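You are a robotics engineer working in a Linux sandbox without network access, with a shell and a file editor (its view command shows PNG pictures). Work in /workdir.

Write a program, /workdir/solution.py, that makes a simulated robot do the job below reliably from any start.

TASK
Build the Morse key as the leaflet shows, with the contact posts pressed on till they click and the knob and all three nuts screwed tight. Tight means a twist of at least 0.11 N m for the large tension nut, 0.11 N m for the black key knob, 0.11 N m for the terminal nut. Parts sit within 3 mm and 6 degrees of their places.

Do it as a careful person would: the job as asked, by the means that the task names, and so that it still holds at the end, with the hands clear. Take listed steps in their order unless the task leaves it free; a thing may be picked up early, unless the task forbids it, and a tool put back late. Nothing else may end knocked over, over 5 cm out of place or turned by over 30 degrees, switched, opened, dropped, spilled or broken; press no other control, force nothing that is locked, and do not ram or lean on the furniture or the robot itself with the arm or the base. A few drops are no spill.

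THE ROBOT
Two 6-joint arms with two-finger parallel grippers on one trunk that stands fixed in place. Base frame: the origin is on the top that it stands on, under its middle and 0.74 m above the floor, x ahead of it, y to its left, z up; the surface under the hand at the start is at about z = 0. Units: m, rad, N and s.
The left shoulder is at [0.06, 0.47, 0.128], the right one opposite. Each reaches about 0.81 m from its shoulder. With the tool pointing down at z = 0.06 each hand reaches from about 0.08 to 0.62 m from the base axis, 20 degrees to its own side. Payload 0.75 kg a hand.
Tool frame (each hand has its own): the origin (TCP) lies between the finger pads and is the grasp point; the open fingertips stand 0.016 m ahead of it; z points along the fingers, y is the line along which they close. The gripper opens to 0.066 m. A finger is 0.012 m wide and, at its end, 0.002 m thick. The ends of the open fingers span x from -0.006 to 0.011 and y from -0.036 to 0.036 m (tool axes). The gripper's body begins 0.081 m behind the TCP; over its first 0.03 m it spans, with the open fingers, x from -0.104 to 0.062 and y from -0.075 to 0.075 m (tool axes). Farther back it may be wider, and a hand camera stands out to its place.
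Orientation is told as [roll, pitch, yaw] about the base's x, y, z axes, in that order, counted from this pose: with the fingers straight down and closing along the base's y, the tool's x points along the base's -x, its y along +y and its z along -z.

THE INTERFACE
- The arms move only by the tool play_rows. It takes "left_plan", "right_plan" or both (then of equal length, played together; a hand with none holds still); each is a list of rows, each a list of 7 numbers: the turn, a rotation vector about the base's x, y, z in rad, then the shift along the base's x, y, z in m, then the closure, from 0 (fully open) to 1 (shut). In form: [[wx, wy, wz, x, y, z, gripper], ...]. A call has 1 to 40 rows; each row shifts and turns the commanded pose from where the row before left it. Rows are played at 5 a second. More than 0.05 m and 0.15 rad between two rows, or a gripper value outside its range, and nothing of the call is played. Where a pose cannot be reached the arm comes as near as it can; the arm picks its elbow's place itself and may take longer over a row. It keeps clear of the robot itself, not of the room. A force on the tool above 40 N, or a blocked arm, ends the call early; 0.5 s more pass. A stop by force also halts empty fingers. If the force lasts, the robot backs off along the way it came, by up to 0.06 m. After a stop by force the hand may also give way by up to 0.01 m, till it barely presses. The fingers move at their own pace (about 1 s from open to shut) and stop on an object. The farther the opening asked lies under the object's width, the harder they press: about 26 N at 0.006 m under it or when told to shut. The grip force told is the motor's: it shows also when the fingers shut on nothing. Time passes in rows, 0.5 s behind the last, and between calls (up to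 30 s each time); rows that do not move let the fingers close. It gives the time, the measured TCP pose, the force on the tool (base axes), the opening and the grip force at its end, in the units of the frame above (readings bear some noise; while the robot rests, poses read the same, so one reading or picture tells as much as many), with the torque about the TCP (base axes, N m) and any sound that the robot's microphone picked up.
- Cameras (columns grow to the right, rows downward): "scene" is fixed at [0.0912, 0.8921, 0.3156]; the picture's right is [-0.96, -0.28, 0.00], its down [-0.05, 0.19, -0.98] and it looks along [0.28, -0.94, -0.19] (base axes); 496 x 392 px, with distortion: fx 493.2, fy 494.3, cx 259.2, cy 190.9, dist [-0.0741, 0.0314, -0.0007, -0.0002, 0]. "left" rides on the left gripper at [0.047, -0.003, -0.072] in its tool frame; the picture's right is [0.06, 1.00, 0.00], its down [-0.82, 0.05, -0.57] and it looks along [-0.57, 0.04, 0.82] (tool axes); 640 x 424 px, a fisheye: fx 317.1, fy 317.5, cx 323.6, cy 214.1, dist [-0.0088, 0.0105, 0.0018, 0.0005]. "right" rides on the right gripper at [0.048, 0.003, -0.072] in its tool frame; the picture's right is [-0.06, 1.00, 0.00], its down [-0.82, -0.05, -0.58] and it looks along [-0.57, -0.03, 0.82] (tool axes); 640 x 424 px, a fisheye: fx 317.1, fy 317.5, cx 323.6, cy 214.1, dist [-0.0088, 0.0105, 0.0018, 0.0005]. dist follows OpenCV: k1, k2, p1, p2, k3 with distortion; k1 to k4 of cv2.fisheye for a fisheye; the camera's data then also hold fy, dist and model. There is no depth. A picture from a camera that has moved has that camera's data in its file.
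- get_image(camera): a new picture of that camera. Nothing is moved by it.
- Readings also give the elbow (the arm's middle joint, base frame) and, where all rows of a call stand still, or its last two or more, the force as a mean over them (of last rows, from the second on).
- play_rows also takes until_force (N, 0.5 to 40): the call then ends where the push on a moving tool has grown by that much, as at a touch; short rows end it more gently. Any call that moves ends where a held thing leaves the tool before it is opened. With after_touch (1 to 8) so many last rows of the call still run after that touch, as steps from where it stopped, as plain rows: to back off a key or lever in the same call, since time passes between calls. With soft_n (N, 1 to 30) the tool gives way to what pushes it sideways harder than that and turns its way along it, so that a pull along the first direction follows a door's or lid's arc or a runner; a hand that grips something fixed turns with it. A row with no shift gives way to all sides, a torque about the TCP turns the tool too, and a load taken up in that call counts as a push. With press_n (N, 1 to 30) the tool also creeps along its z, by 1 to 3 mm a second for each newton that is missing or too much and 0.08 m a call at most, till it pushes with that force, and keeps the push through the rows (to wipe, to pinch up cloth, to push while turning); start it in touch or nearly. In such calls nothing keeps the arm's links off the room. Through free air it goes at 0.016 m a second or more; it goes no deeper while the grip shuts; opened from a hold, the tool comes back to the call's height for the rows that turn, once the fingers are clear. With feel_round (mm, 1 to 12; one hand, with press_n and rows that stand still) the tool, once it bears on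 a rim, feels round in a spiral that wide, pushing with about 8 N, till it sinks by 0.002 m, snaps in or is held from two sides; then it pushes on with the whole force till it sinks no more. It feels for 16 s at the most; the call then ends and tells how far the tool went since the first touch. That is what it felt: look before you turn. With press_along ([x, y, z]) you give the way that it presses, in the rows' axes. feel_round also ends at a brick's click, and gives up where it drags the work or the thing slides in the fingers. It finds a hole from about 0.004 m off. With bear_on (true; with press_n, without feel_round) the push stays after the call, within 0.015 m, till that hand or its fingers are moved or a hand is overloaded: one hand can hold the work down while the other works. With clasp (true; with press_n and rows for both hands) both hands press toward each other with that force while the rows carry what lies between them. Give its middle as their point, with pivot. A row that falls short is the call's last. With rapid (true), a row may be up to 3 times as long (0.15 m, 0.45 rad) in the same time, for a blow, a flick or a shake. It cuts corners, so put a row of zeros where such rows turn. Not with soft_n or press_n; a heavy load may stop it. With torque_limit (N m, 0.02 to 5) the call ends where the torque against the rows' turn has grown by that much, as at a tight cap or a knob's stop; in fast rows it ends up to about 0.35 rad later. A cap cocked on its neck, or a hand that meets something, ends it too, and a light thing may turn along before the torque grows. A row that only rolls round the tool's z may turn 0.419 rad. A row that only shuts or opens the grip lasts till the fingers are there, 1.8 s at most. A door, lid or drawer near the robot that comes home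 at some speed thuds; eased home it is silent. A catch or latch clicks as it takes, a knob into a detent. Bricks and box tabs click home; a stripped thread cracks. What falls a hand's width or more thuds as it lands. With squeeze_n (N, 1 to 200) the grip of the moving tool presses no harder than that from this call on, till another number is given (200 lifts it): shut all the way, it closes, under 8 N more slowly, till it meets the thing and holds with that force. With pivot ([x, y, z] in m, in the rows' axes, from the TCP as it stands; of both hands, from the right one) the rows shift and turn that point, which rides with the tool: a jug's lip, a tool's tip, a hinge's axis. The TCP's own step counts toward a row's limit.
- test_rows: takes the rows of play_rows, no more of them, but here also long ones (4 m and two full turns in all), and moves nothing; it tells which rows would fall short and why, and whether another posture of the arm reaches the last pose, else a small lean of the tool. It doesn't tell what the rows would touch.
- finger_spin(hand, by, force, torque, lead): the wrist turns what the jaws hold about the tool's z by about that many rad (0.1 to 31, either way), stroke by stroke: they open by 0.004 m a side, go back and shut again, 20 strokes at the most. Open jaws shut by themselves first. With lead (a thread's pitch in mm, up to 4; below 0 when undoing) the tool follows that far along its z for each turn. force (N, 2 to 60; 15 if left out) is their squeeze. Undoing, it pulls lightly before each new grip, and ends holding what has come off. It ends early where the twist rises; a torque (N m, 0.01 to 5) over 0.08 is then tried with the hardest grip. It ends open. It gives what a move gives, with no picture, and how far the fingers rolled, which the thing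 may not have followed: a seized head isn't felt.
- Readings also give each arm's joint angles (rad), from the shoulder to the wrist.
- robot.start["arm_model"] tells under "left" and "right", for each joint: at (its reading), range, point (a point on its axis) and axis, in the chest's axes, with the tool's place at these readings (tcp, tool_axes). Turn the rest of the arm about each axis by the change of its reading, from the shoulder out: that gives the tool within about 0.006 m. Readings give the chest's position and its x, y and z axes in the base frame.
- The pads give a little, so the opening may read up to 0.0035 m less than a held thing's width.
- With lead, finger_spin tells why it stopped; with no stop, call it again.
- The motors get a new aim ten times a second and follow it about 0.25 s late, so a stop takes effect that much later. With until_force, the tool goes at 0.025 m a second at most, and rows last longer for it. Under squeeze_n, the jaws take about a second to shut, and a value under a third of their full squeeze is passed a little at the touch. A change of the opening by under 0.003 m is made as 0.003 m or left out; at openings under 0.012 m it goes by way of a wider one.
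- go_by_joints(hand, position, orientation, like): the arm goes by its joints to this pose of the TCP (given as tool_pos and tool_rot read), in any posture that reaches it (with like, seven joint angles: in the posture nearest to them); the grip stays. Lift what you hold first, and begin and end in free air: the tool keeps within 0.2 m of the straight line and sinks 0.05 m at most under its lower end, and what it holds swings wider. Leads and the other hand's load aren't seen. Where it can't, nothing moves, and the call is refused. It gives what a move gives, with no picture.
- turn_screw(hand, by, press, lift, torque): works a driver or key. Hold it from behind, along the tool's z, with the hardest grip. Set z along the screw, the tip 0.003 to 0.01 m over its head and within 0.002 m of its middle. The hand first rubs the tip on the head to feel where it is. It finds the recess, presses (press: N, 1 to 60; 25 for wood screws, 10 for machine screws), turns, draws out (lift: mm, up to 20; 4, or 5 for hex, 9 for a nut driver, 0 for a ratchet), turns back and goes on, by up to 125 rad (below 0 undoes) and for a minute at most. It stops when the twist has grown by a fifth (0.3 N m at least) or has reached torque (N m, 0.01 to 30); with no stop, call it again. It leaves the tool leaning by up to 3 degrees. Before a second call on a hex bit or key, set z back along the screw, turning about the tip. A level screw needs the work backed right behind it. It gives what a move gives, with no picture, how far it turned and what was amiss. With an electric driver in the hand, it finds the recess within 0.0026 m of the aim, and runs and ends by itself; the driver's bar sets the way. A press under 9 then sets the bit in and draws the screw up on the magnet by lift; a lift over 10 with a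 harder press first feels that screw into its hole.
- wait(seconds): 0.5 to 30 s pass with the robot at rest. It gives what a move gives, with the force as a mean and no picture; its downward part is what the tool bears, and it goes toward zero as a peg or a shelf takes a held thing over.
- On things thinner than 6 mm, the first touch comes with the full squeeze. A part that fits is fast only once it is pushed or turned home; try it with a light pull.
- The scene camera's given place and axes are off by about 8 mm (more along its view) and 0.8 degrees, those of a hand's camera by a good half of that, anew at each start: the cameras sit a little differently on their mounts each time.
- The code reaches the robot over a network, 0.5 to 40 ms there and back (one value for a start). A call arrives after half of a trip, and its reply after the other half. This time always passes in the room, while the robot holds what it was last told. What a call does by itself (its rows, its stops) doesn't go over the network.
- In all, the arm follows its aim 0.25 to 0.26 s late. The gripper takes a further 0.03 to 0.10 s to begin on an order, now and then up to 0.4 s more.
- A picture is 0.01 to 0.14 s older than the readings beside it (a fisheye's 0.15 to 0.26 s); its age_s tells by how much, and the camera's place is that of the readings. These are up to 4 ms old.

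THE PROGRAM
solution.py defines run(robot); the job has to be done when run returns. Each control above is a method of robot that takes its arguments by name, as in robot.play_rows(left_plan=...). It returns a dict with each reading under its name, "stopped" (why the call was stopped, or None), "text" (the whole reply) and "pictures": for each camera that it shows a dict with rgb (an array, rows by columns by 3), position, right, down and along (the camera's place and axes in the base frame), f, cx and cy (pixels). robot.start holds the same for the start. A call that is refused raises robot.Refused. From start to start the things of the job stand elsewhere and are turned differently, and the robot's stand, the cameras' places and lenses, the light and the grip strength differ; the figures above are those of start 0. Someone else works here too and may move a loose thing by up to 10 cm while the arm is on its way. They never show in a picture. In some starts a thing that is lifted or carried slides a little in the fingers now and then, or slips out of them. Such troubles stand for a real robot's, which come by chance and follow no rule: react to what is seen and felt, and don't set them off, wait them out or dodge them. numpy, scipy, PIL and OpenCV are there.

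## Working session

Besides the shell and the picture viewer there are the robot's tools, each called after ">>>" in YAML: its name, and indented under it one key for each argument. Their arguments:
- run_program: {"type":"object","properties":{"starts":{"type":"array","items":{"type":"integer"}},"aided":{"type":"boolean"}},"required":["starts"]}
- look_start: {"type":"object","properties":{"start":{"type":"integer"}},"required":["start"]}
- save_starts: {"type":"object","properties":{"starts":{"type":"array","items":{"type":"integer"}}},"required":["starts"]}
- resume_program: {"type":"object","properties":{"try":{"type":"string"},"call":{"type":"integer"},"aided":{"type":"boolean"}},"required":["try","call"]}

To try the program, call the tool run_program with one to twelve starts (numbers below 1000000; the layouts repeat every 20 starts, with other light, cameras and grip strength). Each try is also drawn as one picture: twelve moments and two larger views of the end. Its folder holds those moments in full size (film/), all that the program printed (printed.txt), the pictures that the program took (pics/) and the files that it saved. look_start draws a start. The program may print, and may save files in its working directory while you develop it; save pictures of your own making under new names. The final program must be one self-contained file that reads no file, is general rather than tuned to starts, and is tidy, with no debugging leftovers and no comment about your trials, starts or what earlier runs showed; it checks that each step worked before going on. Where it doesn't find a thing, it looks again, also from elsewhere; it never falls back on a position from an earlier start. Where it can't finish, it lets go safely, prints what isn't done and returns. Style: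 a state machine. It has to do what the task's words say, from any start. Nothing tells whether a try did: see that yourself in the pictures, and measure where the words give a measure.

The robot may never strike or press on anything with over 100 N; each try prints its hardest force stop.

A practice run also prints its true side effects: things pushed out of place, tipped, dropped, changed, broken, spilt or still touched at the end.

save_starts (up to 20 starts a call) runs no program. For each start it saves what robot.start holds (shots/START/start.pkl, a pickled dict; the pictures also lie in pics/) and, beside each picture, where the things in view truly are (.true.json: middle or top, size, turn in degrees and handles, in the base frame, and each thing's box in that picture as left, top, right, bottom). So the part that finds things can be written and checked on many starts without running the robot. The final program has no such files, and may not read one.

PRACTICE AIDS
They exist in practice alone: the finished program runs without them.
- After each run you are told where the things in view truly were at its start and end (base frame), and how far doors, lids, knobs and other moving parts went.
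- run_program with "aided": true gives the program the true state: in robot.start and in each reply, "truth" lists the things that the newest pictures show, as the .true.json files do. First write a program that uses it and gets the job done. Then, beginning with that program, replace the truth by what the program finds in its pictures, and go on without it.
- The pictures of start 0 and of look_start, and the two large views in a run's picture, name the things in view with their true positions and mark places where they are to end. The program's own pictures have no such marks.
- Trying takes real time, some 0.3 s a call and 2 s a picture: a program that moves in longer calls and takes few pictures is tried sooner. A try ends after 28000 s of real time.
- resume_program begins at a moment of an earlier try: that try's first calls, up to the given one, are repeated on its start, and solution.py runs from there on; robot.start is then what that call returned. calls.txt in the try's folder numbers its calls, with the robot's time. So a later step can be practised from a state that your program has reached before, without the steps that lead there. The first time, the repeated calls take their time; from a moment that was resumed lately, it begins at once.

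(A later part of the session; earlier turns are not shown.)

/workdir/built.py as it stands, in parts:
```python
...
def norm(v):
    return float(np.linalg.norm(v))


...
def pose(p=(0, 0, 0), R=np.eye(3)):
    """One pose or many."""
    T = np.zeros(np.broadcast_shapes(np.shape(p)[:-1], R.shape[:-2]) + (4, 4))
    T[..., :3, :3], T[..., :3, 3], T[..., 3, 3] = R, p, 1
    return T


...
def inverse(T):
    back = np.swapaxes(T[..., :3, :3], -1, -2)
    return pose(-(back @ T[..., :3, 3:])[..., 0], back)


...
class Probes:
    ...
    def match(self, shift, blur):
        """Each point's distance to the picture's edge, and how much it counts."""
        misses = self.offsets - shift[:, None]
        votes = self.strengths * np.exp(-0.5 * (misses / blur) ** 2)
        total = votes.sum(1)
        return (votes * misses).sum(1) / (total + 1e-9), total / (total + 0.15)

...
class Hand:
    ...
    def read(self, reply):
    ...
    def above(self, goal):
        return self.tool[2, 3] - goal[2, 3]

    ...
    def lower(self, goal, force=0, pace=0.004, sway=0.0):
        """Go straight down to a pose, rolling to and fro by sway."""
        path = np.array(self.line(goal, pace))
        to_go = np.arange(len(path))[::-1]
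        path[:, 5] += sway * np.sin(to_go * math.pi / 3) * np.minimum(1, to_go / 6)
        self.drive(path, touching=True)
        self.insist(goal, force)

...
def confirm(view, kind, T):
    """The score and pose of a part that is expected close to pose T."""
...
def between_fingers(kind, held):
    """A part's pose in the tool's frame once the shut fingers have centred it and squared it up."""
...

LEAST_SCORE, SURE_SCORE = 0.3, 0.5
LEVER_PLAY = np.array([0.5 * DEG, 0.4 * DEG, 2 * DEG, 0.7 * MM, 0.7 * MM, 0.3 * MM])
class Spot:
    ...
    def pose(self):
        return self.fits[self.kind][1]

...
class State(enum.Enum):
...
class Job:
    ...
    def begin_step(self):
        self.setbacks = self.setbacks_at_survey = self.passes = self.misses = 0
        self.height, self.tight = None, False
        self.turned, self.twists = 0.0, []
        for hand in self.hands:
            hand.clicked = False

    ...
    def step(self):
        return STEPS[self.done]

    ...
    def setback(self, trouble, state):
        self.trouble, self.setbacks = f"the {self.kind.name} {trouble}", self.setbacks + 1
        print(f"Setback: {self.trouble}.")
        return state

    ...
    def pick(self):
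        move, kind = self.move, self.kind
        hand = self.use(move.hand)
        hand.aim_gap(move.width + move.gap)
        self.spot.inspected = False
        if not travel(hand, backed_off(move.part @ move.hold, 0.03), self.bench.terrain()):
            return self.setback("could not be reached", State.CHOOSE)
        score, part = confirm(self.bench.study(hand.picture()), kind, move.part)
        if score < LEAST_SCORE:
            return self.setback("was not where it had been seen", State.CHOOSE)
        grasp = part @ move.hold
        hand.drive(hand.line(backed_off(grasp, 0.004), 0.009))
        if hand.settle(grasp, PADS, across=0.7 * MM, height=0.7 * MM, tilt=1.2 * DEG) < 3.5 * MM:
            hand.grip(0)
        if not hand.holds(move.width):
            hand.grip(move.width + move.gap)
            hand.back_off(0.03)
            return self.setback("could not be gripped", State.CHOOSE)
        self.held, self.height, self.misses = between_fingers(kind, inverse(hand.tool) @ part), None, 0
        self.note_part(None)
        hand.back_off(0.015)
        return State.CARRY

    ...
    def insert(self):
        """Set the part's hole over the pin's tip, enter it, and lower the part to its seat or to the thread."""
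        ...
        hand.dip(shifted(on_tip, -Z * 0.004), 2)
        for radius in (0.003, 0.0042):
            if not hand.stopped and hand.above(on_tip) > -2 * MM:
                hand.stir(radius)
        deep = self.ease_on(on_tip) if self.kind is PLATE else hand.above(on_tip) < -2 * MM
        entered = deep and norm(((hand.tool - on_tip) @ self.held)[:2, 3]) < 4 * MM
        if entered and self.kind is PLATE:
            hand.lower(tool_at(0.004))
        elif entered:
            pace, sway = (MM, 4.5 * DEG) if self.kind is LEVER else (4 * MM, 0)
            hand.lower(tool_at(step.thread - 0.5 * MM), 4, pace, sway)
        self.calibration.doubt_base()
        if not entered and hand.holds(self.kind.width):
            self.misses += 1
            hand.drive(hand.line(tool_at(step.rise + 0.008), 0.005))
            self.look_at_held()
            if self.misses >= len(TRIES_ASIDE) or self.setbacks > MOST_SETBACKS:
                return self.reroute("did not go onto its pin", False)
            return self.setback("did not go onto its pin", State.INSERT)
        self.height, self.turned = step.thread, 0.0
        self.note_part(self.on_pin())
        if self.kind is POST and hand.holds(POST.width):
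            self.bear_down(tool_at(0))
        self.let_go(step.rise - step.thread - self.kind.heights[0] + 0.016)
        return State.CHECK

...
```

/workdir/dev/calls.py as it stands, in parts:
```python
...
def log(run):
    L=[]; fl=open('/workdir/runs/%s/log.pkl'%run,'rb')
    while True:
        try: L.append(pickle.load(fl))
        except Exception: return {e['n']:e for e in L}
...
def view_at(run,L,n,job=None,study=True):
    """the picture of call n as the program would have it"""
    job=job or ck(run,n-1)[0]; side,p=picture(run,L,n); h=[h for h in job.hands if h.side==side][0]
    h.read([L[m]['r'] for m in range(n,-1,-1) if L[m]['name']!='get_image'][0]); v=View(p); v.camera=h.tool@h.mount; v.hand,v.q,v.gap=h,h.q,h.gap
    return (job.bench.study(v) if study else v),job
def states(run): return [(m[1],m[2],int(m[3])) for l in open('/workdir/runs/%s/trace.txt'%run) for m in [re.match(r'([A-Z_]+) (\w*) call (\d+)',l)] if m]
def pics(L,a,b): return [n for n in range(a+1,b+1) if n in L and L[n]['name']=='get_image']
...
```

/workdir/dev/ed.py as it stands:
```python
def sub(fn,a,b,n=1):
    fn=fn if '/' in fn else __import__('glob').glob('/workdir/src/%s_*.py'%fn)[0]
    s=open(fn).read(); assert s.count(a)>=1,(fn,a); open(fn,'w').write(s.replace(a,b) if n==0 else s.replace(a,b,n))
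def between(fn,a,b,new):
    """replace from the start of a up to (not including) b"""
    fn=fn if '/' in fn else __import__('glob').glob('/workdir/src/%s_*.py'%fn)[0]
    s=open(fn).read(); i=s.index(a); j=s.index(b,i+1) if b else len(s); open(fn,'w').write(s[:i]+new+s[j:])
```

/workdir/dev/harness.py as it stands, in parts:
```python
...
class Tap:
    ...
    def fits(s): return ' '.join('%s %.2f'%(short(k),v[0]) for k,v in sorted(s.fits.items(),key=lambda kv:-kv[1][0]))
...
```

```bash
cd /workdir; awk '/^INSPECT lever/{p=1} p' runs/036_start59/trace.txt | head -170 | cut -c1-210
```

```text
INSPECT lever call 166 sim 280 real 683 cpu 58
   #168 reg True [-0.2 -0.1 0.0 -0.1 -0.9 0.3] base [0.5 -1.1 0.5]
   #170 reg True [0.2 0.1 -0.0 -0.2 -1.3 0.9] base [0.1 -0.7 0.5]
   review True lever 1.05 [-33.6 -131.6 22.0] t0 d44 true [-34 -131 22] t0 y-46
PLAN lever call 170 sim 289 real 692 cpu 59
   plan Rfit 0.7(0,5>6)
PICK lever call 170 sim 289 real 693 cpu 60
   #173 reg True [-0.1 -0.2 -0.1 -0.5 -0.6 0.5] base [0.1 -0.7 0.5]
   confirm 1.08 [-34.0 -132.1 22.0] t0 d44 by [-0.4 -0.6 -0.0] true [-34 -131 22] t0 y-46
   settle 5 [-0.2 -0.1 -0.1 0.4 0.2 0.6]
   grip 11.7 32.7
CARRY lever call 181 sim 309 real 715 cpu 60
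   !!182 stopped in row 5 (right hand): the held thing left the tool; the commanded pose is now the measured one
   travel short right [-0.6 0.2 24.2 -5.4 -64.9 -2.5]
   SETBACK the brass key lever slipped from the fingers
SURVEY lever call 183 sim 313 real 720 cpu 60
   stock 1 lever 1.09 [-22 -125]; tnut 0.51 [-85 437]; plate 1.16 [62 -240]; knob 0.84 [120 -285]; tnut 1.13 [-107 -35]; nut 1.03 [0 236]; nut 1.03 [-16 138]; post 0.72 [21 84]; green 1.20 [-87 263]; bush 1.12 
INSPECT lever call 208 sim 344 real 801 cpu 81
   #210 reg True [-0.1 0.1 0.0 -0.9 -0.1 0.7] base [0.1 -0.5 0.5]
   #212 reg True [0.3 0.1 0.0 0.4 -1.2 0.3] base [0.1 -0.4 0.5]
   review True lever 1.05 [-23.4 -126.1 21.9] t0 d22 true [-23 -125 22] t0 y-68
PLAN lever call 212 sim 375 real 830 cpu 82
   plan Rfit 1.1(0,2>3)
PICK lever call 212 sim 375 real 830 cpu 82
   #215 reg True [-0.1 -0.0 -0.1 0.3 0.9 0.9] base [0.1 -0.5 0.5]
   confirm 0.43 [-27.2 -135.1 22.0] t0 d22 by [-3.8 -9.1 0.0] true [-61 -148 22] t0 y-68
   settle 2 [0.0 -0.3 0.1 -0.4 0.3 -0.5]
   grip 11.4 33.0
CARRY lever call 220 sim 393 real 852 cpu 82
   held 0.48 [-0.0 -0.3 -0.1 0.3 -0.1 0.7] gap 11.4 [-7.7 0.3 98.9] t0 d1 true [-45 0 100] t0 y-89
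   #222 reg True [-0.0 -0.0 0.0 -0.4 0.4 0.1] base [0.1 -0.5 0.5]
INSERT lever call 222 sim 395 real 857 cpu 83
   settle 3 [-0.2 0.3 -0.1 -0.9 -0.8 -2.6]
   held 0.45 [-0.4 1.7 0.0 -0.0 0.1 -0.1] gap 11.4 [-8.0 -1.2 87.8] t2 d0 true [-44 -2 89] t0 y-90
   #228 reg True [0.0 -0.1 0.0 -0.2 -0.1 -0.3] base [0.1 -0.5 0.5]
   settle 7 [-0.3 0.7 -0.1 -0.1 -0.1 -0.6]
    push 2 [-0.3 -0.5 -0.6] F [-12.4, -23.1, -2.3]
   dip 2 [-0.6 0.7 -0.1 0.4 -0.7 3.0] F [-12.4, -23.1, -2.3]
    stir 0.003 [1.1 -0.7 -0.3] F [5.9, 14.5, 12.8]
    stir 0.0042 [0.6 -0.8 0.0] F [-4.3, -8.4, 5.5]
   held 0.48 [-0.1 -2.4 0.2 0.0 -0.1 -0.7] gap 11.4 [-7.3 -0.9 93.6] t2 d0 true [-44 -2 93] t2 y-90
   #242 reg True [-0.0 -0.0 -0.1 0.1 -0.3 0.1] base [0.8 -0.6 0.4]
   SETBACK the brass key lever did not go onto its pin
INSERT lever call 242 sim 416 real 900 cpu 83
   settle 3 [0.0 0.1 0.2 0.0 -0.2 0.8]
   held 0.44 [0.4 2.1 -0.0 0.1 -0.0 0.7] gap 11.4 [-6.6 -1.4 88.8] t2 d1 true [-43 -2 90] t1 y-89
   #248 reg True [0.0 -0.0 0.0 0.0 0.3 -0.0] base [0.9 -0.5 0.4]
   settle 7 [-0.3 0.8 -0.0 0.2 -1.0 -2.1]
    push 2 [0.1 -0.2 -0.2] F [-12.6, -25.2, -3.7]
   dip 2 [-0.5 1.0 0.0 -0.1 -1.6 3.1] F [-12.6, -25.2, -3.7]
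    stir 0.003 [1.3 0.3 0.0] F [-4.2, -10.2, 1.7]
    stir 0.0042 [0.5 -0.3 -0.4] F [9.9, 21.7, 14.7]
   held 0.46 [-0.4 -0.8 0.0 0.0 0.0 -0.1] gap 11.4 [-6.4 -1.1 96.0] t1 d1 true [-43 -2 96] t1 y-89
   #262 reg True [-0.0 0.0 -0.0 -0.0 -0.2 -0.2] base [1.0 -0.6 0.4]
   SETBACK the brass key lever did not go onto its pin
INSERT lever call 262 sim 438 real 952 cpu 83
   settle 3 [0.3 0.3 0.1 0.1 0.4 0.7]
   held 0.41 [-0.4 2.8 -0.0 0.1 0.1 1.0] gap 11.4 [-7.2 -0.2 90.0] t3 d1 true [-44 -1 92] t0 y-89
   #268 reg True [-0.0 -0.0 -0.0 0.1 0.0 0.1] base [1.1 -0.7 0.4]
   settle 7 [-1.1 0.2 -0.1 0.3 -0.8 -3.7]
    push 2 [0.1 0.1 -0.1] F [-4.6, -7.7, 2.6]
   dip 2 [-0.9 0.2 -0.1 0.5 0.3 2.5] F [-4.6, -7.7, 2.6]
    stir 0.003 [0.2 -0.7 -0.3] F [-4.0, -8.1, 4.5]
    stir 0.0042 [1.5 0.6 0.2] F [0.9, -1.0, 5.0]
   held 0.47 [0.3 -1.6 0.1 0.3 -0.1 0.2] gap 11.4 [-8.2 -0.5 94.2] t1 d0 true [-45 -1 94] t3 y-90
   #282 reg True [0.0 -0.0 -0.0 0.0 -0.1 0.2] base [1.1 -0.8 0.3]
   SETBACK the brass key lever did not go onto its pin
INSERT lever call 282 sim 459 real 998 cpu 84
   settle 2 [-0.1 0.1 0.2 0.2 0.5 -0.5]
   held 0.37 [0.1 3.5 0.1 0.0 -0.0 0.3] gap 11.4 [-4.8 -0.5 89.0] t4 d0 true [-42 -1 90] t2 y-89
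   #287 reg True [0.0 -0.0 -0.0 0.1 0.1 -0.2] base [1.1 -0.8 0.3]
   settle 4 [0.0 0.0 0.1 0.3 -0.3 0.1]
    push 2 [-0.3 0.2 -0.8] F [-2.2, -3.3, 1.9]
   dip 2 [-0.0 0.2 0.1 -1.1 -1.1 2.5] F [-2.2, -3.3, 1.9]
    stir 0.003 [0.5 -1.6 -0.5] F [-9.5, -20.3, -0.1]
    stir 0.0042 [1.1 1.7 0.2] F [-5.7, -12.6, 0.3]
   held 0.40 [0.7 12.0 -1.3 0.8 0.2 3.3] gap 11.4 [-3.7 -0.6 94.5] t12 d1 true [-42 -1 97] t5 y-90
   #298 reg True [0.0 0.0 -0.0 0.0 -0.1 -0.0] base [-1.1 -1.0 0.3]
   SETBACK the brass key lever did not go onto its pin
INSERT lever call 298 sim 477 real 1040 cpu 84
   settle 3 [0.0 -0.4 -0.1 -0.2 -0.7 1.0]
   held 0.48 [-0.2 1.5 0.2 0.2 0.1 0.0] gap 11.4 [-8.8 -0.6 91.1] t1 d0 true [-47 0 85] t18 y-91
   #304 reg True [-0.1 -0.1 0.1 0.3 0.6 -0.1] base [-1.2 -0.7 0.4]
   settle 7 [0.0 0.9 0.1 0.1 -0.4 0.8]
    push 2 [-0.0 -0.1 -1.8] F [-3.8, -13.2, -1.9]
   dip 2 [-0.4 1.1 0.0 0.2 -0.4 0.1] F [-3.8, -13.2, -1.9]
    push 2 [-0.2 0.1 -0.1] F [0.6, 10.8, 25.3]
    push 2 [-0.1 0.1 -0.1] F [-0.7, 13.5, 26.9]
   lower 3 [2.0 -1.5 1.0 -2.1 4.0 21.8] F [-0.7, 13.5, 26.9] 
CHECK lever call 319 sim 504 real 1096 cpu 84
   #321 reg True [-0.0 0.0 -0.0 -0.4 -0.2 0.3] base [-0.2 -0.8 0.5]
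   sight 0.26 [-0.0 -1.8 0.1 0.6 0.7 0.3] [-7.3 -0.1 60.6] t2 d1 true [-64 25 38] t91 y-180
   #323 reg True [-0.1 -0.2 -0.1 -1.0 1.1 -0.9] base [0.2 -0.7 0.5]
   sight 0.29 [0.3 0.1 0.3 -0.6 0.6 -1.8] [-7.7 -0.2 58.5] t0 d1 true [-64 25 38] t91 y-180
   SETBACK the brass key lever was not seen on its pin
SURVEY lever call 323 sim 511 real 1106 cpu 84
   stock 1 lever 0.39 [-32 26]; lever 0.51 [-78 439]; plate 1.12 [61 -241]; tnut 0.50 [-105 16]; knob 0.78 [123 -283]; tnut 1.17 [-108 -36]; nut 1.05 [-15 139]; post 0.81 [20 85]; nut 0.99 [1 238]; green 1.10 [
INSPECT lever call 348 sim 544 real 1174 cpu 103
   #350 reg True [0.4 0.3 -0.2 -1.7 0.4 0.8] base [-0.3 -0.4 0.5]
   #352 reg False [0.0 0.0 0.0 0.0 0.0 0.0] base [-0.3 -0.4 0.5]
   review False lever 0.51 tnut 0.35
INSPECT lever call 352 sim 572 real 1203 cpu 103
   #354 reg True [0.2 0.5 -0.3 0.0 -0.1 -0.2] base [-0.3 -0.5 0.5]
   #356 reg True [-0.1 -0.1 -0.0 -0.0 -0.3 0.3] base [-0.3 -0.5 0.5]
   review False tnut 0.53 lever 0.48
INSPECT lever call 356 sim 586 real 1224 cpu 103
   #358 reg True [0.2 -0.0 -0.0 0.0 -1.1 0.3] base [-0.3 -0.5 0.5]
   #360 reg True [-0.4 0.0 -0.2 -0.7 0.7 0.0] base [-0.3 -0.5 0.5]
   review True tnut 0.69 lever 0.49 [-62.7 20.3 39.2] t90 d86 true [-108 -36 17] t0 y10
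PLAN lever call 360 sim 596 real 1238 cpu 104
   plan Lfit 4.5(0,2>3n)
PICK lever call 360 sim 596 real 1239 cpu 104
   #362 reg True [0.1 0.4 0.0 0.5 -0.6 0.3] base [-0.3 -0.5 0.5]
   confirm 0.41 [-49.4 28.6 40.4] t0 d-164 by [-4.0 3.2 0.0] true [-64 25 38] t91 y-180
   settle 3 [-4.6 -1.8 0.3 3.2 -6.3 17.4]
   SETBACK the brass key lever could not be gripped
INSPECT lever call 368 sim 607 real 1266 cpu 105
   #370 reg True [0.2 -0.1 0.0 0.5 -0.9 0.3] base [-0.2 -0.5 0.5]
   #372 reg True [-0.4 0.1 -0.1 -0.5 1.1 -0.1] base [-0.2 -0.5 0.5]
   review True tnut 0.68 lever 0.53 [-61.2 18.7 39.1] t90 d94 true [-108 -36 17] t0 y10
PLAN lever call 372 sim 621 real 1283 cpu 105
   plan Lfit 3.3(0,0>0n)
PICK lever call 372 sim 621 real 1284 cpu 106
   #374 reg True [0.1 0.4 0.0 0.5 -0.6 0.2] base [-0.3 -0.5 0.5]
   confirm 0.35 [-48.3 31.1 40.5] t1 d-165 by [2.1 5.4 0.0] true [-65 26 38] t92 y-180
   settle 3 [-3.6 -1.1 0.3 7.1 -4.2 19.2]
   SETBACK the brass key lever could not be gripped
INSPECT lever call 380 sim 633 real 1308 cpu 106
   #382 reg True [0.2 -0.1 -0.1 -0.1 -0.9 0.1] base [-0.2 -0.4 0.5]
   #384 reg True [-0.4 0.0 -0.2 -0.3 0.8 -0.2] base [-0.2 -0.5 0.5]
   review True tnut 0.69 lever 0.61 [-63.9 22.5 39.2] t90 d-87 true [-108 -36 17] t0 y10
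PLAN lever call 384 sim 647 real 1326 cpu 107
   plan Lfit 3.1(0,2>3n)
PICK lever call 384 sim 647 real 1327 cpu 107
   #386 reg True [-0.0 0.3 0.1 0.2 -0.5 0.5] base [-0.2 -0.4 0.5]
   confirm 0.45 [-47.7 27.2 40.4] t1 d-166 by [3.2 1.7 -0.1] true [-65 26 38] t92 y-180
   settle 3 [-0.7 -0.8 -0.2 1.7 -6.4 16.9]
   SETBACK the brass key lever could not be gripped
INSPECT lever call 392 sim 658 real 1355 cpu 107
   #394 reg True [0.2 -0.1 -0.0 0.2 -0.8 0.2] base [-0.2 -0.4 0.5]
   #396 reg True [-0.4 0.0 -0.1 -0.2 0.6 -0.1] base [-0.2 -0.4 0.5]
   review True tnut 0.68 lever 0.58 [-62.7 20.9 39.1] t90 d-85 true [-108 -36 17] t0 y10
PLAN lever call 396 sim 672 real 1375 cpu 108
   plan Lfit 4.2(0,-6>-6n)
PICK lever call 396 sim 672 real 1375 cpu 108
   #398 reg True [0.1 0.4 -0.0 0.6 -0.9 0.4] base [-0.2 -0.4 0.5]
   confirm 0.30 [-50.6 26.8 40.3] t0 d-162 by [0.2 0.3 0.0] true [-65 26 38] t92 y-180
   settle 7 [0.3 0.1 0.0 0.6 0.1 -0.5]
   grip 9.3 32.8
CARRY lever call 408 sim 687 real 1411 cpu 108
   held 0.54 [-1.3 13.6 0.3 -0.6 1.5 2.6] gap 9.3 [-4.4 -0.4 97.2] t14 d0 true [10 -9 98] t90 y1
   #410 reg True [-0.1 -0.0 0.0 0.2 -0.2 0.4] base [-0.2 -0.4 0.5]
   plan_on Lfit 0.1(-1,7>7n)
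   SETBACK the brass key lever slid in the fingers
CARRY lever call 410 sim 694 real 1420 cpu 109
   held 0.63 [-0.7 -1.2 0.2 -1.0 -0.1 -1.0] gap 9.3 [-7.6 -0.3 98.3] t2 d1 true [6 -8 102] t89 y26
   #412 reg True [-0.1 0.0 0.0 0.1 -0.2 0.4] base [-0.2 -0.4 0.5]
INSERT lever call 412 sim 696 real 1425 cpu 109
   settle 0 [-0.1 0.0 0.2 0.9 0.7 0.2]
   held 0.56 [-0.3 -1.8 0.2 -1.2 -0.1 -1.6] gap 9.3 [-5.9 0.4 92.3] t2 d1 true [7 -8 93] t87 y34
   #415 reg True [0.0 -0.0 0.0 -0.2 -0.1 -0.2] base [-0.2 -0.4 0.5]
   settle 7 [-0.0 -0.4 -0.3 -0.0 0.6 1.1]
    push 2 [0.1 0.1 -0.5] F [0.8, -1.6, 3.7]
   dip 2 [0.3 -0.2 -0.3 -1.1 0.6 1.8] F [0.8, -1.6, 3.7]
    push 2 [-0.0 0.0 -0.0] F [0.5, -2.3, 26.6]
    push 2 [0.1 0.0 -0.1] F [-3.0, 3.3, 23.9]
   lower 3 [-1.6 -0.6 -0.2 -0.8 -0.4 17.7] F [-3.0, 3.3, 23.9] 
CHECK lever call 430 sim 717 real 1468 cpu 109
   #432 reg True [-0.2 0.1 -0.1 0.3 -0.4 0.3] base [-0.0 -1.2 0.5]
   sight 0.24 [0.7 -0.1 0.3 0.3 -0.3 -0.4] [-7.2 -1.7 59.9] t1 d1 true [16 -8 65] t73 y53
```

```bash
cd /workdir && cat src/j_plan.py; cat dev/sheet.py
```

```text
# --------------------------------------------------------------------------
# Planning: how to take a part, and whether it can go straight to its place
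# --------------------------------------------------------------------------

FIT, STAND, LAY = range(3)
ONE_MORE_PASS = 7.0
ROOMY, WIDE, NARROW = 0.016, 0.011, 0.007


def spins(count, axis=2):
    return pose(R=about(axis, np.arange(count) * 2 * math.pi / count))


def hold_at(point, lean, yaw=0.0, depth=3.5):
    """The tool's pose in a part's frame, with the pads round a point of it and the tips so far (mm) past it."""
    return pose(point, tool_axes(yaw, lean)) @ pose(-np.array([1.5 + 1.7 * abs(math.sin(lean)), 0, 16 - depth]) * MM)


def holds(kind):
    """All ways to hold a part, with their leans, widths and costs; a short, stiff one may also be taken by its ends."""
    found = []
    along = [(x * MM, yaw) for x in (-3, -8, 2, -14, 7) for yaw in (0, math.pi)] if kind is LEVER else [(0, 0)]
    for lean in np.r_[np.arange(-180, 180, 6), -3, 3] * DEG:
        for (x, yaw), (rank, height) in itertools.product(along, enumerate(kind.heights)):
            for depth, extra in [(3.5, 0), (1.5, 2)][:1 + int(abs(math.sin(lean)) > 0.5)]:
                cost = 0.6 * rank + extra + (x / 0.01) ** 2 + min(1, (lean / (12 * DEG)) ** 2)
                found.append((hold_at((x, 0, height), lean, yaw, depth), lean, kind.width, cost))
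    if kind in (POST, RED, GREEN, NUT, BUSH, TENSION_NUT):
        for yaw, (depth, extra) in itertools.product((-math.pi / 2, math.pi / 2), [(3.5, 4), (2, 6)]):
            hold = pose(kind.middle, about(1, -math.pi / 2)) @ hold_at(0 * X, 0, yaw, depth)
            found.append((hold, math.pi / 2, kind.height, extra))
    return [np.array(column) for column in zip(*found)]


def same_poses(kind, T):
    """The poses that put a part's shape just where T does."""
    if not kind.round:
        return T @ spins(1 if kind is LEVER else 2)
    if abs(T[2, 2]) < 0.99:
        T = T @ pose(R=about(2, math.atan2(T[2, 1], T[2, 0])))
    poses = T @ spins(36)
    return np.concatenate([poses, poses @ kind.end_for_end]) if kind.two_way else poses


Move = collections.namedtuple("Move", "cost hand part hold width gap goal purpose")
NO_MOVE = Move(np.inf, *[None] * 7)


class Planner:
    """Chooses one pass for a part: onto its seat, or to a free spot, standing or lying, to be taken again."""

    def __init__(self, hands, terrain, kind, seat, rise):
        self.hands, self.terrain, self.kind, self.rise = hands, terrain, kind, rise
        self.holds, self.leans, self.widths, self.hold_costs = holds(kind)
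        self.seat_turns, self.choices = same_poses(kind, np.eye(4))[:36], None
        self.seats = seat @ self.seat_turns
        upright, barred = np.abs(self.leans) <= kind.most_lean + 1e-6, np.full(len(self.seats), np.inf)
        self.seat_costs = {hand: np.array([self.seat_cost(hand, hold) if fit else barred
                                           for hold, fit in zip(self.holds, upright)]) for hand in hands}

    def cost(self, hand, tools, opening, bias=0.0, most=400):
        """What speaks against each tool pose; only the most promising are tried for room."""
        cost = np.where(tools[..., 2, 2] < -0.5, bias + np.square(tools[..., 2, 1] / 0.25), np.inf)
        hopeful = np.isfinite(cost) & (np.abs(tools[..., 2, 1]) < 0.63)
        cost[~hopeful] = np.inf
        cost[hopeful] += hand.strain(tools[hopeful])
        flat = cost.reshape(-1)
        order = np.argsort(flat)[:np.isfinite(flat).sum()]
        flat[order[most:]] = np.inf
        for some in np.array_split(order[:most], 1 + min(most, len(order)) // 400):
            flat[some] += self.terrain.crowding(tools.reshape(-1, 4, 4)[some], *hand_points(opening))
        return cost

    def seat_cost(self, hand, hold):
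        tools = self.seats @ hold
        over_pin = shifted(tools, Z * (self.rise + 0.004))
        # While the plate goes on, the lever has to show between the fingers.
        askew = 25 * (1 + tools[:, :3, 0] @ self.seats[0, :3, 0]) * (self.kind is PLATE)
        return self.cost(hand, tools, self.kind.width + NARROW, hand.strain(over_pin) / 2 + askew)

    def free_spots(self, turns, near):
        """Poses of the part, turned in these ways, on bare stretches of the board; those far from near cost more."""
        places = grid(np.arange(-112, 113, 28), np.arange(-270, 271, 30), 0)
        lowest = (self.kind.shape.corners @ turns[:, 2, :3].T).min(0)
        resting = Z * (BOARD_TOP - lowest)[:, None] - turns[:, :3, :3] @ self.kind.middle * (1, 1, 0)
        poses = shifted(turns, places[:, None] + resting).reshape(-1, 4, 4)
        points = self.kind.points[::3] @ np.swapaxes(poses[:, :3, :3], 1, 2) + poses[:, None, :3, 3]
        bare = (self.terrain.padded[3][self.terrain.cells(points)] < BOARD_TOP + (MARGINS[3][1] + 0.1) * MM).all(1)
        poses = poses[bare & (np.abs(points[..., :2]) < BOARD_HALF - 0.012).all((1, 2))]
        return poses, 4 * (np.linalg.norm(poses[:, :2, 3] - near[:2], axis=1) + np.linalg.norm(poses[:, :2, 3], axis=1))

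    def onward_cost(self, poses, leans, hand_costs):
        """The cost of taking the part again from each of these poses with one of these leans."""
        again = np.array([hold_at(Z * self.kind.heights[0], lean, yaw) for lean, yaw in leans])
        return np.min([self.cost(hand, poses[:, None] @ again, self.kind.width + WIDE, extra, 4000).min(1)
                       for hand, extra in hand_costs.items()], 0)

    def goals(self, near):
        """For standing and for lying: the poses to choose from, and what is still to come from each."""
        kind = self.kind
        fitting = {hand: (costs.min(1) + self.hold_costs).min() for hand, costs in self.seat_costs.items()}
        poses, costs = self.free_spots(spins(1 if kind.round else 12), near)
        upright = [(0, k * math.pi / 4) for k in range(0, 8, 1 if kind.round else 4)]
        costs += ONE_MORE_PASS + self.onward_cost(poses, upright, fitting)
        if kind.round:
            poses, costs = (poses[:, None] @ spins(18)).reshape(-1, 4, 4), np.repeat(costs, 18)
        goals = {STAND: (poses, costs)}
        if kind not in (LEVER, PLATE):
            poses, costs = self.free_spots(spins(12) @ pose(R=about(1, math.pi / 2)), near)
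            standing = {hand: min(cost, min(fitting.values()) + 2) for hand, cost in fitting.items()}
            costs += 2 * ONE_MORE_PASS + 2 + self.onward_cost(poses, [(-38 * DEG, math.pi), (52 * DEG, 0)], standing)
            goals[LAY] = (np.concatenate([poses, poses @ spins(2)[1]]), np.tile(costs, 2))
        return goals

    def fitting(self, move, seat_costs):
        """The move that takes the part, so gripped, to its seat; its goal counts from the seat."""
        return move._replace(cost=move.cost + seat_costs.min(), goal=self.seat_turns[seat_costs.argmin()], purpose=FIT)

    def putting_down(self, move, best):
        """A move that takes the part, so gripped, to a free spot, if it is better than the best so far."""
        self.choices = self.choices or self.goals(move.part[:3, 3])
        for purpose, (poses, onward) in self.choices.items():
            for drop, extra in ((0.5 * MM, 0), (2.5 * MM, 1.5)):
                bias = np.where(move.cost + extra + onward < best.cost, move.cost + extra + onward, np.inf)
                costs = self.cost(move.hand, shifted(poses @ move.hold, Z * drop), move.width + NARROW, bias, 150)
                if len(costs) and costs.min() < best.cost:
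                    goal = shifted(poses[costs.argmin()], Z * drop)
                    best = move._replace(cost=costs.min(), goal=goal, purpose=purpose)
        return best

    def plan(self, T, whim):
        """The best pass for the part at pose T; whim(count) stirs the costs after passes that failed."""
        parts = same_poses(self.kind, T)
        takes, gaps = [], [(WIDE, 0), (NARROW, 1)]
        for hand, width, (gap, extra) in itertools.product(self.hands, np.unique(self.widths), gaps):
            some = np.flatnonzero(self.widths == width)
            bias = self.hold_costs[some] + extra + whim(len(some))
            costs = self.cost(hand, parts[:, None] @ self.holds[some], width + gap, bias, 4000)
            takes += [(Move(cost.min(), hand, parts[cost.argmin()], self.holds[k], width, gap, None, None), k)
                      for k, cost in zip(some, costs.T) if np.isfinite(cost.min())]
        takes.sort(key=lambda take: take[0].cost)
        direct = [self.fitting(move, self.seat_costs[move.hand][k]) for move, k in takes]
        best = min([NO_MOVE] + direct, key=lambda move: move.cost)
        least, tried = min(costs.min() for costs in self.seat_costs.values()) + ONE_MORE_PASS, set()
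        for move, k in takes:
            if move.cost + least < best.cost and (move.hand, k) not in tried:
                tried.add((move.hand, k))
                best = self.putting_down(move, best)
        return best

    def plan_on(self, move, may_fit):
        """The best way on for a part that is in the hand already."""
        move = move._replace(cost=0.0)
        may_fit = may_fit and angle_between(move.hold[:3, 2], -Z) < self.kind.most_lean + 5 * DEG
        return self.putting_down(move, self.fitting(move, self.seat_cost(move.hand, move.hold)) if may_fit else NO_MOVE)


def between_fingers(kind, held):
    """A part's pose in the tool's frame once the shut fingers have centred it and squared it up."""
    grip = apply(inverse(held), PADS) * ((0, 0, 1) if kind.round else (1, 0, 1))
    if not kind.round:
        facing = held[:3, 1] * np.sign(held[1, 1])
    elif abs(held[1, 2]) > 0.7:
        grip, facing = kind.middle, held[:3, 2] * np.sign(held[1, 2])
    else:
        facing = unit(Y - held[:3, 2] * held[1, 2])
    return pose(apply(held, grip) * (1, 0, 1), turn_onto(facing, Y) @ held[:3, :3]) @ pose(-grip)


def upright_tool(hand, point, roll):
    """A pose at a point with the last joint at roll, as nearly upright as the arm's reach allows."""
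    outward = unit((point - apply(hand.calibration.robot(), hand.arm.shoulder)) * (1, 1, 0))
    for lean in np.arange(12) * DEG:
        T = pose(point, tool_axes(math.atan2(outward[1], outward[0]), lean))
        q = hand.angles(T @ pose(-PADS))
        if hand.calibration.true_angles(hand, q)[2] > 0.58:
            break
    return T @ pose(R=about(2, roll - q[5]))


def outlook(hands, terrain, centre, wish, distance, in_use):
    """A hand, and a pose from which its camera sees a point as nearly as may be from the wished direction."""
    turns = np.array([about(2, yaw) @ about(0, side * DEG) @ tool_axes(0, lean * DEG)
                      for yaw in np.arange(18) * math.pi / 9
                      for side in (0, -20, 20) for lean in (-30, -15, 0, 12, 24, 36)])
    tools = pose(centre, turns) @ pose(-Z * distance)
    options = []
    for hand in hands:
        eye = hand.mount[:3, 3] - Z * distance
        sight = Z * distance + np.outer(np.linspace(0.3, 0.9, 12), eye)
        points, margins = hand_points(OPEN)
        cost = (hand.strain(tools) + 6 * (1 - turns @ unit(eye) @ unit(wish)) + np.square(turns[:, 2, 1] / 0.5)
                + terrain.crowding(tools, np.vstack([points, sight]), np.full(len(points) + len(sight), 2))
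                + 0.08 * np.abs(hand.calibration.rough_angles(hand, tools) - hand.q).sum(1))
        options.append((cost.min() + 0.7 * (hand is not in_use), hand, tools[cost.argmin()]))
    return min(options, key=lambda option: option[0])[1:]
"""sheet.py run a b [cols]: crops of the hand pictures a..b of a try."""
import sys,glob,os,cv2,numpy as np
def sheet(items,cols=5,k=.75):
    ims=[]
    for fn in items:
        im=cv2.imread(fn)[20:340,130:530].astype(np.float32); im=cv2.resize(np.uint8(np.clip(255*(im/np.percentile(im,99))**.7,0,255)),None,fx=k,fy=k,interpolation=cv2.INTER_AREA)
        cv2.putText(im,fn.split('start')[1].split('/')[0]+':'+os.path.basename(fn)[:-4],(5,15),0,.5,(0,0,255),1); ims.append(im)
    ims+=[0*ims[0]]*(-len(ims)%cols); cv2.imwrite('/workdir/tmp/sheet.png',np.vstack([np.hstack(ims[i:i+cols]) for i in range(0,len(ims),cols)]))
def files(run): return sorted(glob.glob('/workdir/runs/%s/pics/*.png'%run),key=lambda x:int(os.path.basename(x).split('_')[0]))
if __name__=='__main__':
    sheet(files(sys.argv[1])[int(sys.argv[2]):int(sys.argv[3]):int(sys.argv[4]) if len(sys.argv)>4 else 1])
```

```bash
cd /workdir && cat > tmp/conf.py <<'EOF'
import re,glob,collections,numpy as np
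D=collections.defaultdict(list)
for fn in sorted(glob.glob('runs/02[4-9]*/trace.txt')+glob.glob('runs/03*/trace.txt')+glob.glob('runs/02[0-3]*/trace.txt')):
    kind=None; rv=None; L=open(fn).read().split('\n')
    for i,l in enumerate(L):
        m=re.match(r'([A-Z_]+) (\w*) call',l)
        if m:
            kind=m[2]
            if m[1]=='SET_DOWN': rv=None
        m=re.match(r'   review True (.*?) \[',l)
        if m:
            d=dict(zip(m[1].split()[::2],map(float,m[1].split()[1::2]))); rv=d.get(kind)
        m=re.match(r'   confirm (\S+) \[(.*?)\] t(\d+) d\S+ by \[(.*?)\] true (\[(.*?)\])?',l)
        if m:
            p=np.array(m[2].split(),float); by=np.array(m[4].split(),float); t=np.array(m[6].split(),float) if m[6] else None
            err=np.linalg.norm((p-t)[:2]) if t is not None else -1
            D[kind].append((float(m[1]),rv,np.linalg.norm(by[:2]),err,fn.split('/')[1],int(m[3])))
for k,v in D.items():
    good=[x for x in v if 0<=x[3]<3]; bad=[x for x in v if not 0<=x[3]<3]
    s=np.array([x[0] for x in good]); by=np.array([x[2] for x in good]); r=np.array([x[0]/x[1] for x in good if x[1]])
    print(k,len(good),'score',np.percentile(s,[0,5,20,50]).round(2),'ratio',np.percentile(r,[0,5,20,50]).round(2),'by',np.percentile(by,[50,90,97,100]).round(1))
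    print('     bad',[(x[0],x[1],round(x[2],1),round(x[3]),x[4]) for x in bad if x[0]>.15])
EOF
python tmp/conf.py
```

```text
red 59 score [0.4  0.84 0.91 1.13] ratio [0.69 0.76 0.79 0.97] by [0.6 1.3 1.5 4.2]
     bad [(1.14, 1.02, np.float64(0.6), 4, '021_start5'), (1.14, 1.18, np.float64(2.2), 4, '023_start29'), (1.14, 1.18, np.float64(1.1), 3, '024_start34'), (1.15, 1.14, np.float64(2.9), 3, '024_start47'), (1.14, 1.13, np.float64(0.6), 3, '027_start45')]
nut 95 score [0.14 0.72 0.95 1.02] ratio [0.15 0.76 0.92 0.99] by [0.7 2.1 2.7 3.1]
     bad [(1.02, 1.01, np.float64(0.9), 3, '021_start19'), (0.86, 1.0, np.float64(4.0), 3, '024_start46')]
spring 80 score [0.4  0.59 0.82 0.95] ratio [0.63 0.73 0.87 0.95] by [0.7 2.2 3.  5.7]
     bad [(0.62, 0.95, np.float64(3.0), 3, '021_start0'), (0.47, None, np.float64(8.0), 3, '021_start4'), (0.95, 1.0, np.float64(1.0), 4, '024_start48'), (0.61, 0.84, np.float64(4.0), 4, '027_start57'), (0.93, None, np.float64(1.8), 3, '035_start52'), (0.62, 1.04, np.float64(12.0), 5, '035_start70'), (0.94, None, np.float64(1.0), 3, '036_start52')]
cradle 90 score [1.08 1.09 1.11 1.13] ratio [0.96 0.96 0.97 0.99] by [0.8 1.8 2.6 2.8]
     bad []
lever 69 score [0.73 0.86 0.97 1.04] ratio [0.76 0.82 0.91 0.97] by [0.9 1.8 2.3 3.4]
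     bad [(1.06, 1.09, np.float64(2.5), 3, '027_start57'), (1.08, 1.0, np.float64(1.9), 3, '027_start59'), (0.43, 1.05, np.float64(9.9), 36, '036_start59'), (0.41, 0.49, np.float64(5.1), 15, '036_start59'), (0.35, 0.53, np.float64(5.8), 17, '036_start59'), (0.45, 0.61, np.float64(3.6), 17, '036_start59'), (0.3, 0.58, np.float64(0.4), 14, '036_start59')]
plate 65 score [0.73 1.09 1.13 1.14] ratio [0.86 0.95 0.99 1.08] by [0.7 1.  1.1 1.3]
     bad []
post 273 score [0.17 0.73 0.81 0.86] ratio [0.2  0.79 0.9  0.96] by [0.9 2.3 3.2 5.2]
     bad [(0.91, 0.86, np.float64(1.4), 3, '021_start5'), (0.76, 0.8, np.float64(0.2), 4, '021_start6'), (0.87, 0.85, np.float64(0.4), 5, '023_start21'), (0.89, None, np.float64(1.4), 3, '023_start23'), (0.74, None, np.float64(2.0), 3, '023_start27'), (0.7, None, np.float64(2.0), 3, '023_start27'), (0.88, 0.77, np.float64(0.6), 3, '023_start28'), (0.65, 0.94, np.float64(3.1), 4, '023_start29'), (0.8, 0.89, np.float64(4.1), 4, '023_start31'), (0.72, 0.87, np.float64(2.6), 4, '027_start54'), (0.9, 0.91, np.float64(1.0), 3, '027_start58'), (0.66, 0.69, np.float64(1.0), 4, '027_start60'), (0.64, 0.84, np.float64(2.4), 3, '035_start123'), (0.84, 0.82, np.float64(1.4), 3, '035_start49'), (0.84, None, np.float64(2.4), 3, '036_start44'), (0.89, 0.87, np.float64(0.1), 3, '036_start49'), (0.89, None, np.float64(1.1), 4, '036_start52')]
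bush 43 score [0.77 0.8  0.99 1.08] ratio [0.79 0.82 0.95 1.  ] by [0.8 1.5 1.9 2.7]
     bad []
tnut 53 score [0.56 0.86 1.1  1.16] ratio [0.68 0.89 0.95 0.97] by [0.7 1.7 3.4 6.8]
     bad [(0.72, 0.54, np.float64(9.1), 3, '023_start31'), (0.48, 0.66, np.float64(7.2), 5, '024_start40'), (0.76, 1.0, np.float64(0.8), 3, '024_start40'), (1.13, 1.16, np.float64(2.3), 4, '027_start68')]
knob 40 score [0.56 0.7  0.81 0.87] ratio [0.72 0.84 0.93 0.96] by [0.7 2.1 2.9 9.5]
     bad [(0.42, 0.41, np.float64(3.1), 273, '021_start8'), (0.32, 0.38, np.float64(1.5), 278, '021_start8'), (0.32, 0.37, np.float64(1.8), 263, '021_start8'), (0.39, 0.38, np.float64(5.7), 262, '021_start8'), (0.31, 0.31, np.float64(8.6), 272, '021_start8'), (0.64, 0.8, np.float64(2.3), 3, '023_start32'), (0.98, 0.96, np.float64(4.3), 4, '024_start34'), (0.53, 0.67, np.float64(1.3), 59, '024_start40'), (0.59, 0.58, np.float64(4.3), 64, '024_start40'), (0.6, 0.76, np.float64(9.5), 67, '024_start40'), (0.35, 0.73, np.float64(7.2), 59, '024_start40'), (0.71, 0.71, np.float64(2.1), 58, '024_start40'), (0.47, 0.66, np.float64(11.3), 111, '024_start40'), (0.59, 0.34, np.float64(5.2), 64, '024_start40'), (0.4, 0.67, np.float64(1.5), 66, '024_start40')]
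green 41 score [0.91 0.93 1.06 1.14] ratio [0.78 0.79 0.92 0.96] by [0.8 1.6 1.8 2.2]
     bad [(0.88, 1.0, np.float64(4.6), 4, '023_start29'), (1.18, 1.19, np.float64(2.4), 3, '027_start54')]
```

```bash
cd /workdir && cat > tmp/c1.py <<'EOF'
import sys; sys.path.insert(0,'/workdir/dev')
from calls import *
import lib
for run in sys.argv[1:]:
    L=log(run); S=states(run)
    for i,s in enumerate(S[:-1]):
        if s[0]=='PICK' and s[1]=='lever':
            n=pics(L,s[2],S[i+1][2])[0]; v,job=view_at(run,L,n); T=job.move.part; sc,T0=confirm(v,LEVER,T)
            out=[]
            for d in (-40,-25,-15,-10,10,15,25,40):
                s2,T2=lib.confirm(v,LEVER,T0@pose((d*MM,2*MM,0)))
                out.append('%d:%.2f/%.0f'%(d,s2/sc,norm((T2-T0)[:2,3])*1e3))
            print(run,'%.2f'%sc,' '.join(out))
            break
EOF
python tmp/c1.py $(cd runs; ls -d 036_*)
```

```text
036_start123 1.04 -40:0.67/39 -25:0.69/16 -15:1.03/0 -10:1.03/0 10:1.03/0 15:0.64/6 25:0.58/16 40:0.38/31
036_start41 1.11 -40:0.61/29 -25:0.68/12 -15:1.00/0 -10:0.99/0 10:1.00/0 15:0.71/5 25:0.51/19 40:0.40/30
036_start44 1.05 -40:0.65/31 -25:0.67/16 -15:0.73/6 -10:1.01/1 10:1.00/0 15:0.64/7 25:0.50/16 40:0.37/33
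036_start49 1.11 -40:0.61/32 -25:0.74/16 -15:0.97/3 -10:1.00/0 10:1.01/0 15:0.70/6 25:0.51/17 40:0.42/31
036_start52 1.04 -40:0.64/33 -25:0.66/15 -15:1.01/0 -10:1.02/0 10:1.01/0 15:0.62/6 25:0.55/16 40:0.40/32
036_start53 0.97 -40:0.41/29 -25:0.44/16 -15:1.00/1 -10:1.01/0 10:0.57/8 15:0.55/11 25:0.56/12 40:0.68/43
036_start55 1.06 -40:0.65/39 -25:0.70/14 -15:1.00/0 -10:1.01/0 10:0.99/0 15:0.65/3 25:0.54/15 40:0.39/32
036_start56 0.97 -40:0.40/30 -25:0.51/15 -15:1.00/3 -10:1.01/0 10:0.77/9 15:0.62/14 25:0.58/17 40:0.70/31
036_start59 1.08 -40:0.61/29 -25:0.71/14 -15:0.97/3 -10:1.00/0 10:1.00/0 15:1.00/0 25:0.51/16 40:0.45/29
036_start60 1.01 -40:0.46/29 -25:0.53/16 -15:0.94/2 -10:1.00/1 10:1.01/0 15:0.94/4 25:0.58/14 40:0.57/32
036_start67 0.88 -40:0.38/41 -25:0.49/25 -15:0.87/3 -10:0.97/0 10:0.99/0 15:0.81/3 25:0.65/28 40:0.64/29
036_start70 1.07 -40:0.63/28 -25:0.66/13 -15:0.99/2 -10:0.99/1 10:0.99/1 15:0.64/6 25:0.48/16 40:0.38/29
```

```bash
cd /workdir && python - <<'EOF'
import sys; sys.path.insert(0,'dev')
from ed import *
sub('l','''        if score < LEAST_SCORE:
            return self.setback("was not where it had been seen", State.CHOOSE)
''','''        if score < max(LEAST_SCORE, (SAME_SHARE - 0.12 * self.doubts) * self.spot.fits[kind][0]):
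            self.doubts += 1
            return self.setback("was not where it had been seen", State.CHOOSE)
''')
sub('l','''        self.held, self.height, self.misses = between_fingers(kind, inverse(hand.tool) @ part), None, 0
''','''        self.held, self.height = between_fingers(kind, inverse(hand.tool) @ part), None
        self.misses = self.doubts = 0
''')
sub('l','self.passes = self.misses = 0','self.passes = self.misses = self.doubts = 0')
sub('k','LEAST_SCORE, SURE_SCORE = 0.3, 0.5','LEAST_SCORE, SURE_SCORE, SAME_SHARE = 0.3, 0.5, 0.75')
sub('l','''        elif entered:
            pace, sway = (MM, 4.5 * DEG) if self.kind is LEVER else (4 * MM, 0)
            hand.lower(tool_at(step.thread - 0.5 * MM), 4, pace, sway)
''','''        elif entered and self.kind is LEVER:
            hand.lower(tool_at(-0.5 * MM), 4, MM, 4.5 * DEG)
            entered = hand.above(tool_at(0)) < 0.015
        elif entered:
            hand.lower(tool_at(step.thread - 0.5 * MM), 4)
''')
sub('l','''            if self.misses >= len(TRIES_ASIDE) or self.setbacks > MOST_SETBACKS:
''','''            if self.misses >= (2 if self.kind is LEVER else len(TRIES_ASIDE)) or self.setbacks > MOST_SETBACKS:
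''')
EOF
grep -h -A14 "^INSERT lever" runs/02[1-9]*/trace.txt runs/03*/trace.txt | grep -E "   lower" | awk '{print $8}' | tr -d ']' | sort -n | tr '\n' ' '; echo; grep -c "lever did not go" runs/0[23]*/trace.txt | grep -v ":0"; grep -h "SETBACK" runs/02[4-9]*/trace.txt runs/03*/trace.txt | sort | uniq -c | sort -rn | head -50
```

```text
-3.0 -1.7 -1.2 -0.7 -0.6 -0.6 -0.5 -0.4 -0.4 -0.4 -0.3 -0.2 -0.2 -0.1 -0.1 -0.0 -0.0 0.0 0.1 0.1 0.1 0.1 0.1 0.1 0.2 0.2 0.3 0.3 0.3 0.3 0.3 0.3 0.3 0.3 0.3 0.3 0.4 0.4 0.5 0.5 0.5 0.5 0.5 0.5 0.6 0.6 0.6 0.6 0.7 0.7 0.7 0.7 0.7 0.7 0.8 0.8 0.8 0.8 0.8 0.8 0.8 0.8 0.8 0.8 0.8 0.9 0.9 0.9 0.9 0.9 0.9 0.9 0.9 0.9 0.9 0.9 1.1 1.1 1.2 1.2 1.3 1.4 1.5 1.8 1.8 2.0 2.6 2.7 3.6 4.0 4.7 6.9 7.5 17.7 21.8 
runs/023_start28/trace.txt:1
runs/024_start39/trace.txt:1
runs/036_start59/trace.txt:4
     33    SETBACK the contact post did not click
     21    SETBACK the white bush was not found
     18    SETBACK the brown finger plate did not go onto its pin
     11    SETBACK the brown finger plate was not seen on its pin
     10    SETBACK the brown finger plate was not found
      8    SETBACK the coil spring slid in the fingers
      7    SETBACK the brass key lever was not seen on its pin
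      7    SETBACK the black key knob could not be gripped
      6    SETBACK the coil spring was not found
      6    SETBACK the brass key lever was not found
      5    SETBACK the contact post was not found
      5    SETBACK the brass key lever did not go onto its pin
      4    SETBACK the terminal nut could not be gripped for screwing
      4    SETBACK the red collar slid in the fingers
      4    SETBACK the brass key lever could not be gripped
      4    SETBACK the brass bearing cradle was not found
      3    SETBACK the terminal nut jammed
      3    SETBACK the contact post slid in the fingers
      3    SETBACK the brass bearing cradle was not where it had been seen
      2    SETBACK the terminal nut was not where it had been seen
      2    SETBACK the coil spring could not be gripped
      1    SETBACK the white bush did not go onto its pin
      1    SETBACK the terminal nut was not seen on its pin
      1    SETBACK the terminal nut slid in the fingers
      1    SETBACK the terminal nut did not go onto its pin
      1    SETBACK the terminal nut could not be made tight
      1    SETBACK the terminal nut could not be gripped for tightening
      1    SETBACK the large tension nut was not seen on its pin
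      1    SETBACK the large tension nut slipped from the fingers
      1    SETBACK the large tension nut slid in the fingers
      1    SETBACK the large tension nut did not go onto its pin
      1    SETBACK the large tension nut could not be gripped
      1    SETBACK the contact post was not where it had been seen
      1    SETBACK the contact post slipped from the fingers
      1    SETBACK the contact post could not be gripped
      1    SETBACK the coil spring was not seen on its pin
      1    SETBACK the coil spring does not sit down on its seat
      1    SETBACK the brown finger plate slid in the fingers
      1    SETBACK the brass key lever slipped from the fingers
      1    SETBACK the brass key lever slid in the fingers
      1    SETBACK the black key knob was not where it had been seen
      1    SETBACK the black key knob was not seen on its pin
      1    SETBACK the black key knob was not found
      1    SETBACK the black key knob was held up by an error: None
      1    SETBACK the black key knob was held up by an error: 'NoneType' object has no attribute 'shape'
      1    SETBACK the black key knob slipped from the fingers
      1    SETBACK the black key knob could not be made tight
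```

```bash
cd /workdir && grep -c -E "(bush|spring|post|cradle|knob) was not found" runs/02[4-9]*/trace.txt runs/03*/trace.txt | grep -v ":0"; grep -h "not found" runs/028*/printed.txt runs/030*/printed.txt; grep -E "stock|review|SETBACK|^SURVEY|^INSPECT" runs/036_start56/trace.txt | cut -c1-420
```

```text
runs/024_start35/trace.txt:1
runs/024_start37/trace.txt:21
runs/024_start38/trace.txt:1
runs/024_start40/trace.txt:1
runs/024_start48/trace.txt:1
runs/024_start50/trace.txt:1
runs/027_start41/trace.txt:1
runs/027_start45/trace.txt:1
runs/027_start53/trace.txt:1
runs/027_start57/trace.txt:1
runs/027_start58/trace.txt:1
runs/027_start70/trace.txt:1
runs/035_start55/trace.txt:1
runs/035_start59/trace.txt:1
runs/035_start70/trace.txt:1
runs/036_start44/trace.txt:1
runs/036_start56/trace.txt:1
Setback: the contact post was not found.
Setback: the red collar was not found.
Setback: the terminal nut was not found.
Setback: the terminal nut was not found.
Setback: the contact post was not found.
Setback: the terminal nut was not found.
Setback: the brown finger plate was not found.
Setback: the brown finger plate was not found.
Setback: the brown finger plate was not found.
Setback: the brown finger plate was not found.
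Setback: the brown finger plate was not found.
Setback: the brown finger plate was not found.
Setback: the brown finger plate was not found.
Setback: the brown finger plate was not found.
Setback: the brown finger plate was not found.
Setback: the brown finger plate was not found.
Setback: the red collar was not found.
SURVEY post call 4 sim 4 real 9 cpu 1
   stock 1 lever 1.01 [-51 -285]; cradle 1.09 [136 -86]; plate 1.19 [62 -242]; knob 0.94 [138 -234]; tnut 1.18 [-2 105]; post 0.77 [128 -184]; nut 1.00 [-61 143]; post 0.88 [124 -21]; nut 1.01 [-66 261]; bush 1.08 [87 281]; green 1.17 [-97 140]; spring 0.98 [-9 -150]; red 1.13 [-161 -197]
INSPECT post call 30 sim 39 real 294 cpu 52
   review True post 0.95 nut 0.65 spring 0.64 [124.0 -20.9 17.0] t90 d116 true [123 -20 17] t91 y115
INSPECT spring call 89 sim 159 real 502 cpu 57
   review False spring 0.98 post 0.74 nut 0.64 bush 0.46
   SETBACK the coil spring was not found
SURVEY spring call 93 sim 169 real 515 cpu 57
   stock 1 cradle 1.13 [136 -80]; lever 1.07 [-49 -280]; cradle 0.56 [-85 437]; plate 1.18 [62 -239]; knob 0.92 [136 -228]; tnut 1.17 [-3 106]; nut 0.96 [-63 144]; post 0.71 [128 -182]; nut 1.05 [-66 259]; spring 0.98 [75 -112]; green 1.20 [-97 140]; bush 1.09 [87 281]; red 1.00 [-163 -193]
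INSPECT spring call 118 sim 203 real 611 cpu 96
   review True spring 1.00 post 0.60 [74.4 -113.8 19.9] t0 d151 true [73 -114 20] t0 y-167
INSPECT cradle call 145 sim 274 real 681 cpu 98
   review True cradle 1.12 [132.2 -86.6 26.5] t0 d2 true [132 -85 27] t0 y-88
INSPECT lever call 178 sim 323 real 770 cpu 103
   review True lever 1.08 tnut 0.60 [-48.7 -279.8 22.0] t0 d-109 true [-50 -280 22] t0 y161
INSPECT plate call 202 sim 372 real 844 cpu 105
   review True plate 1.19 [60.7 -240.3 20.2] t0 d-159 true [60 -240 20] t0 y-90
```

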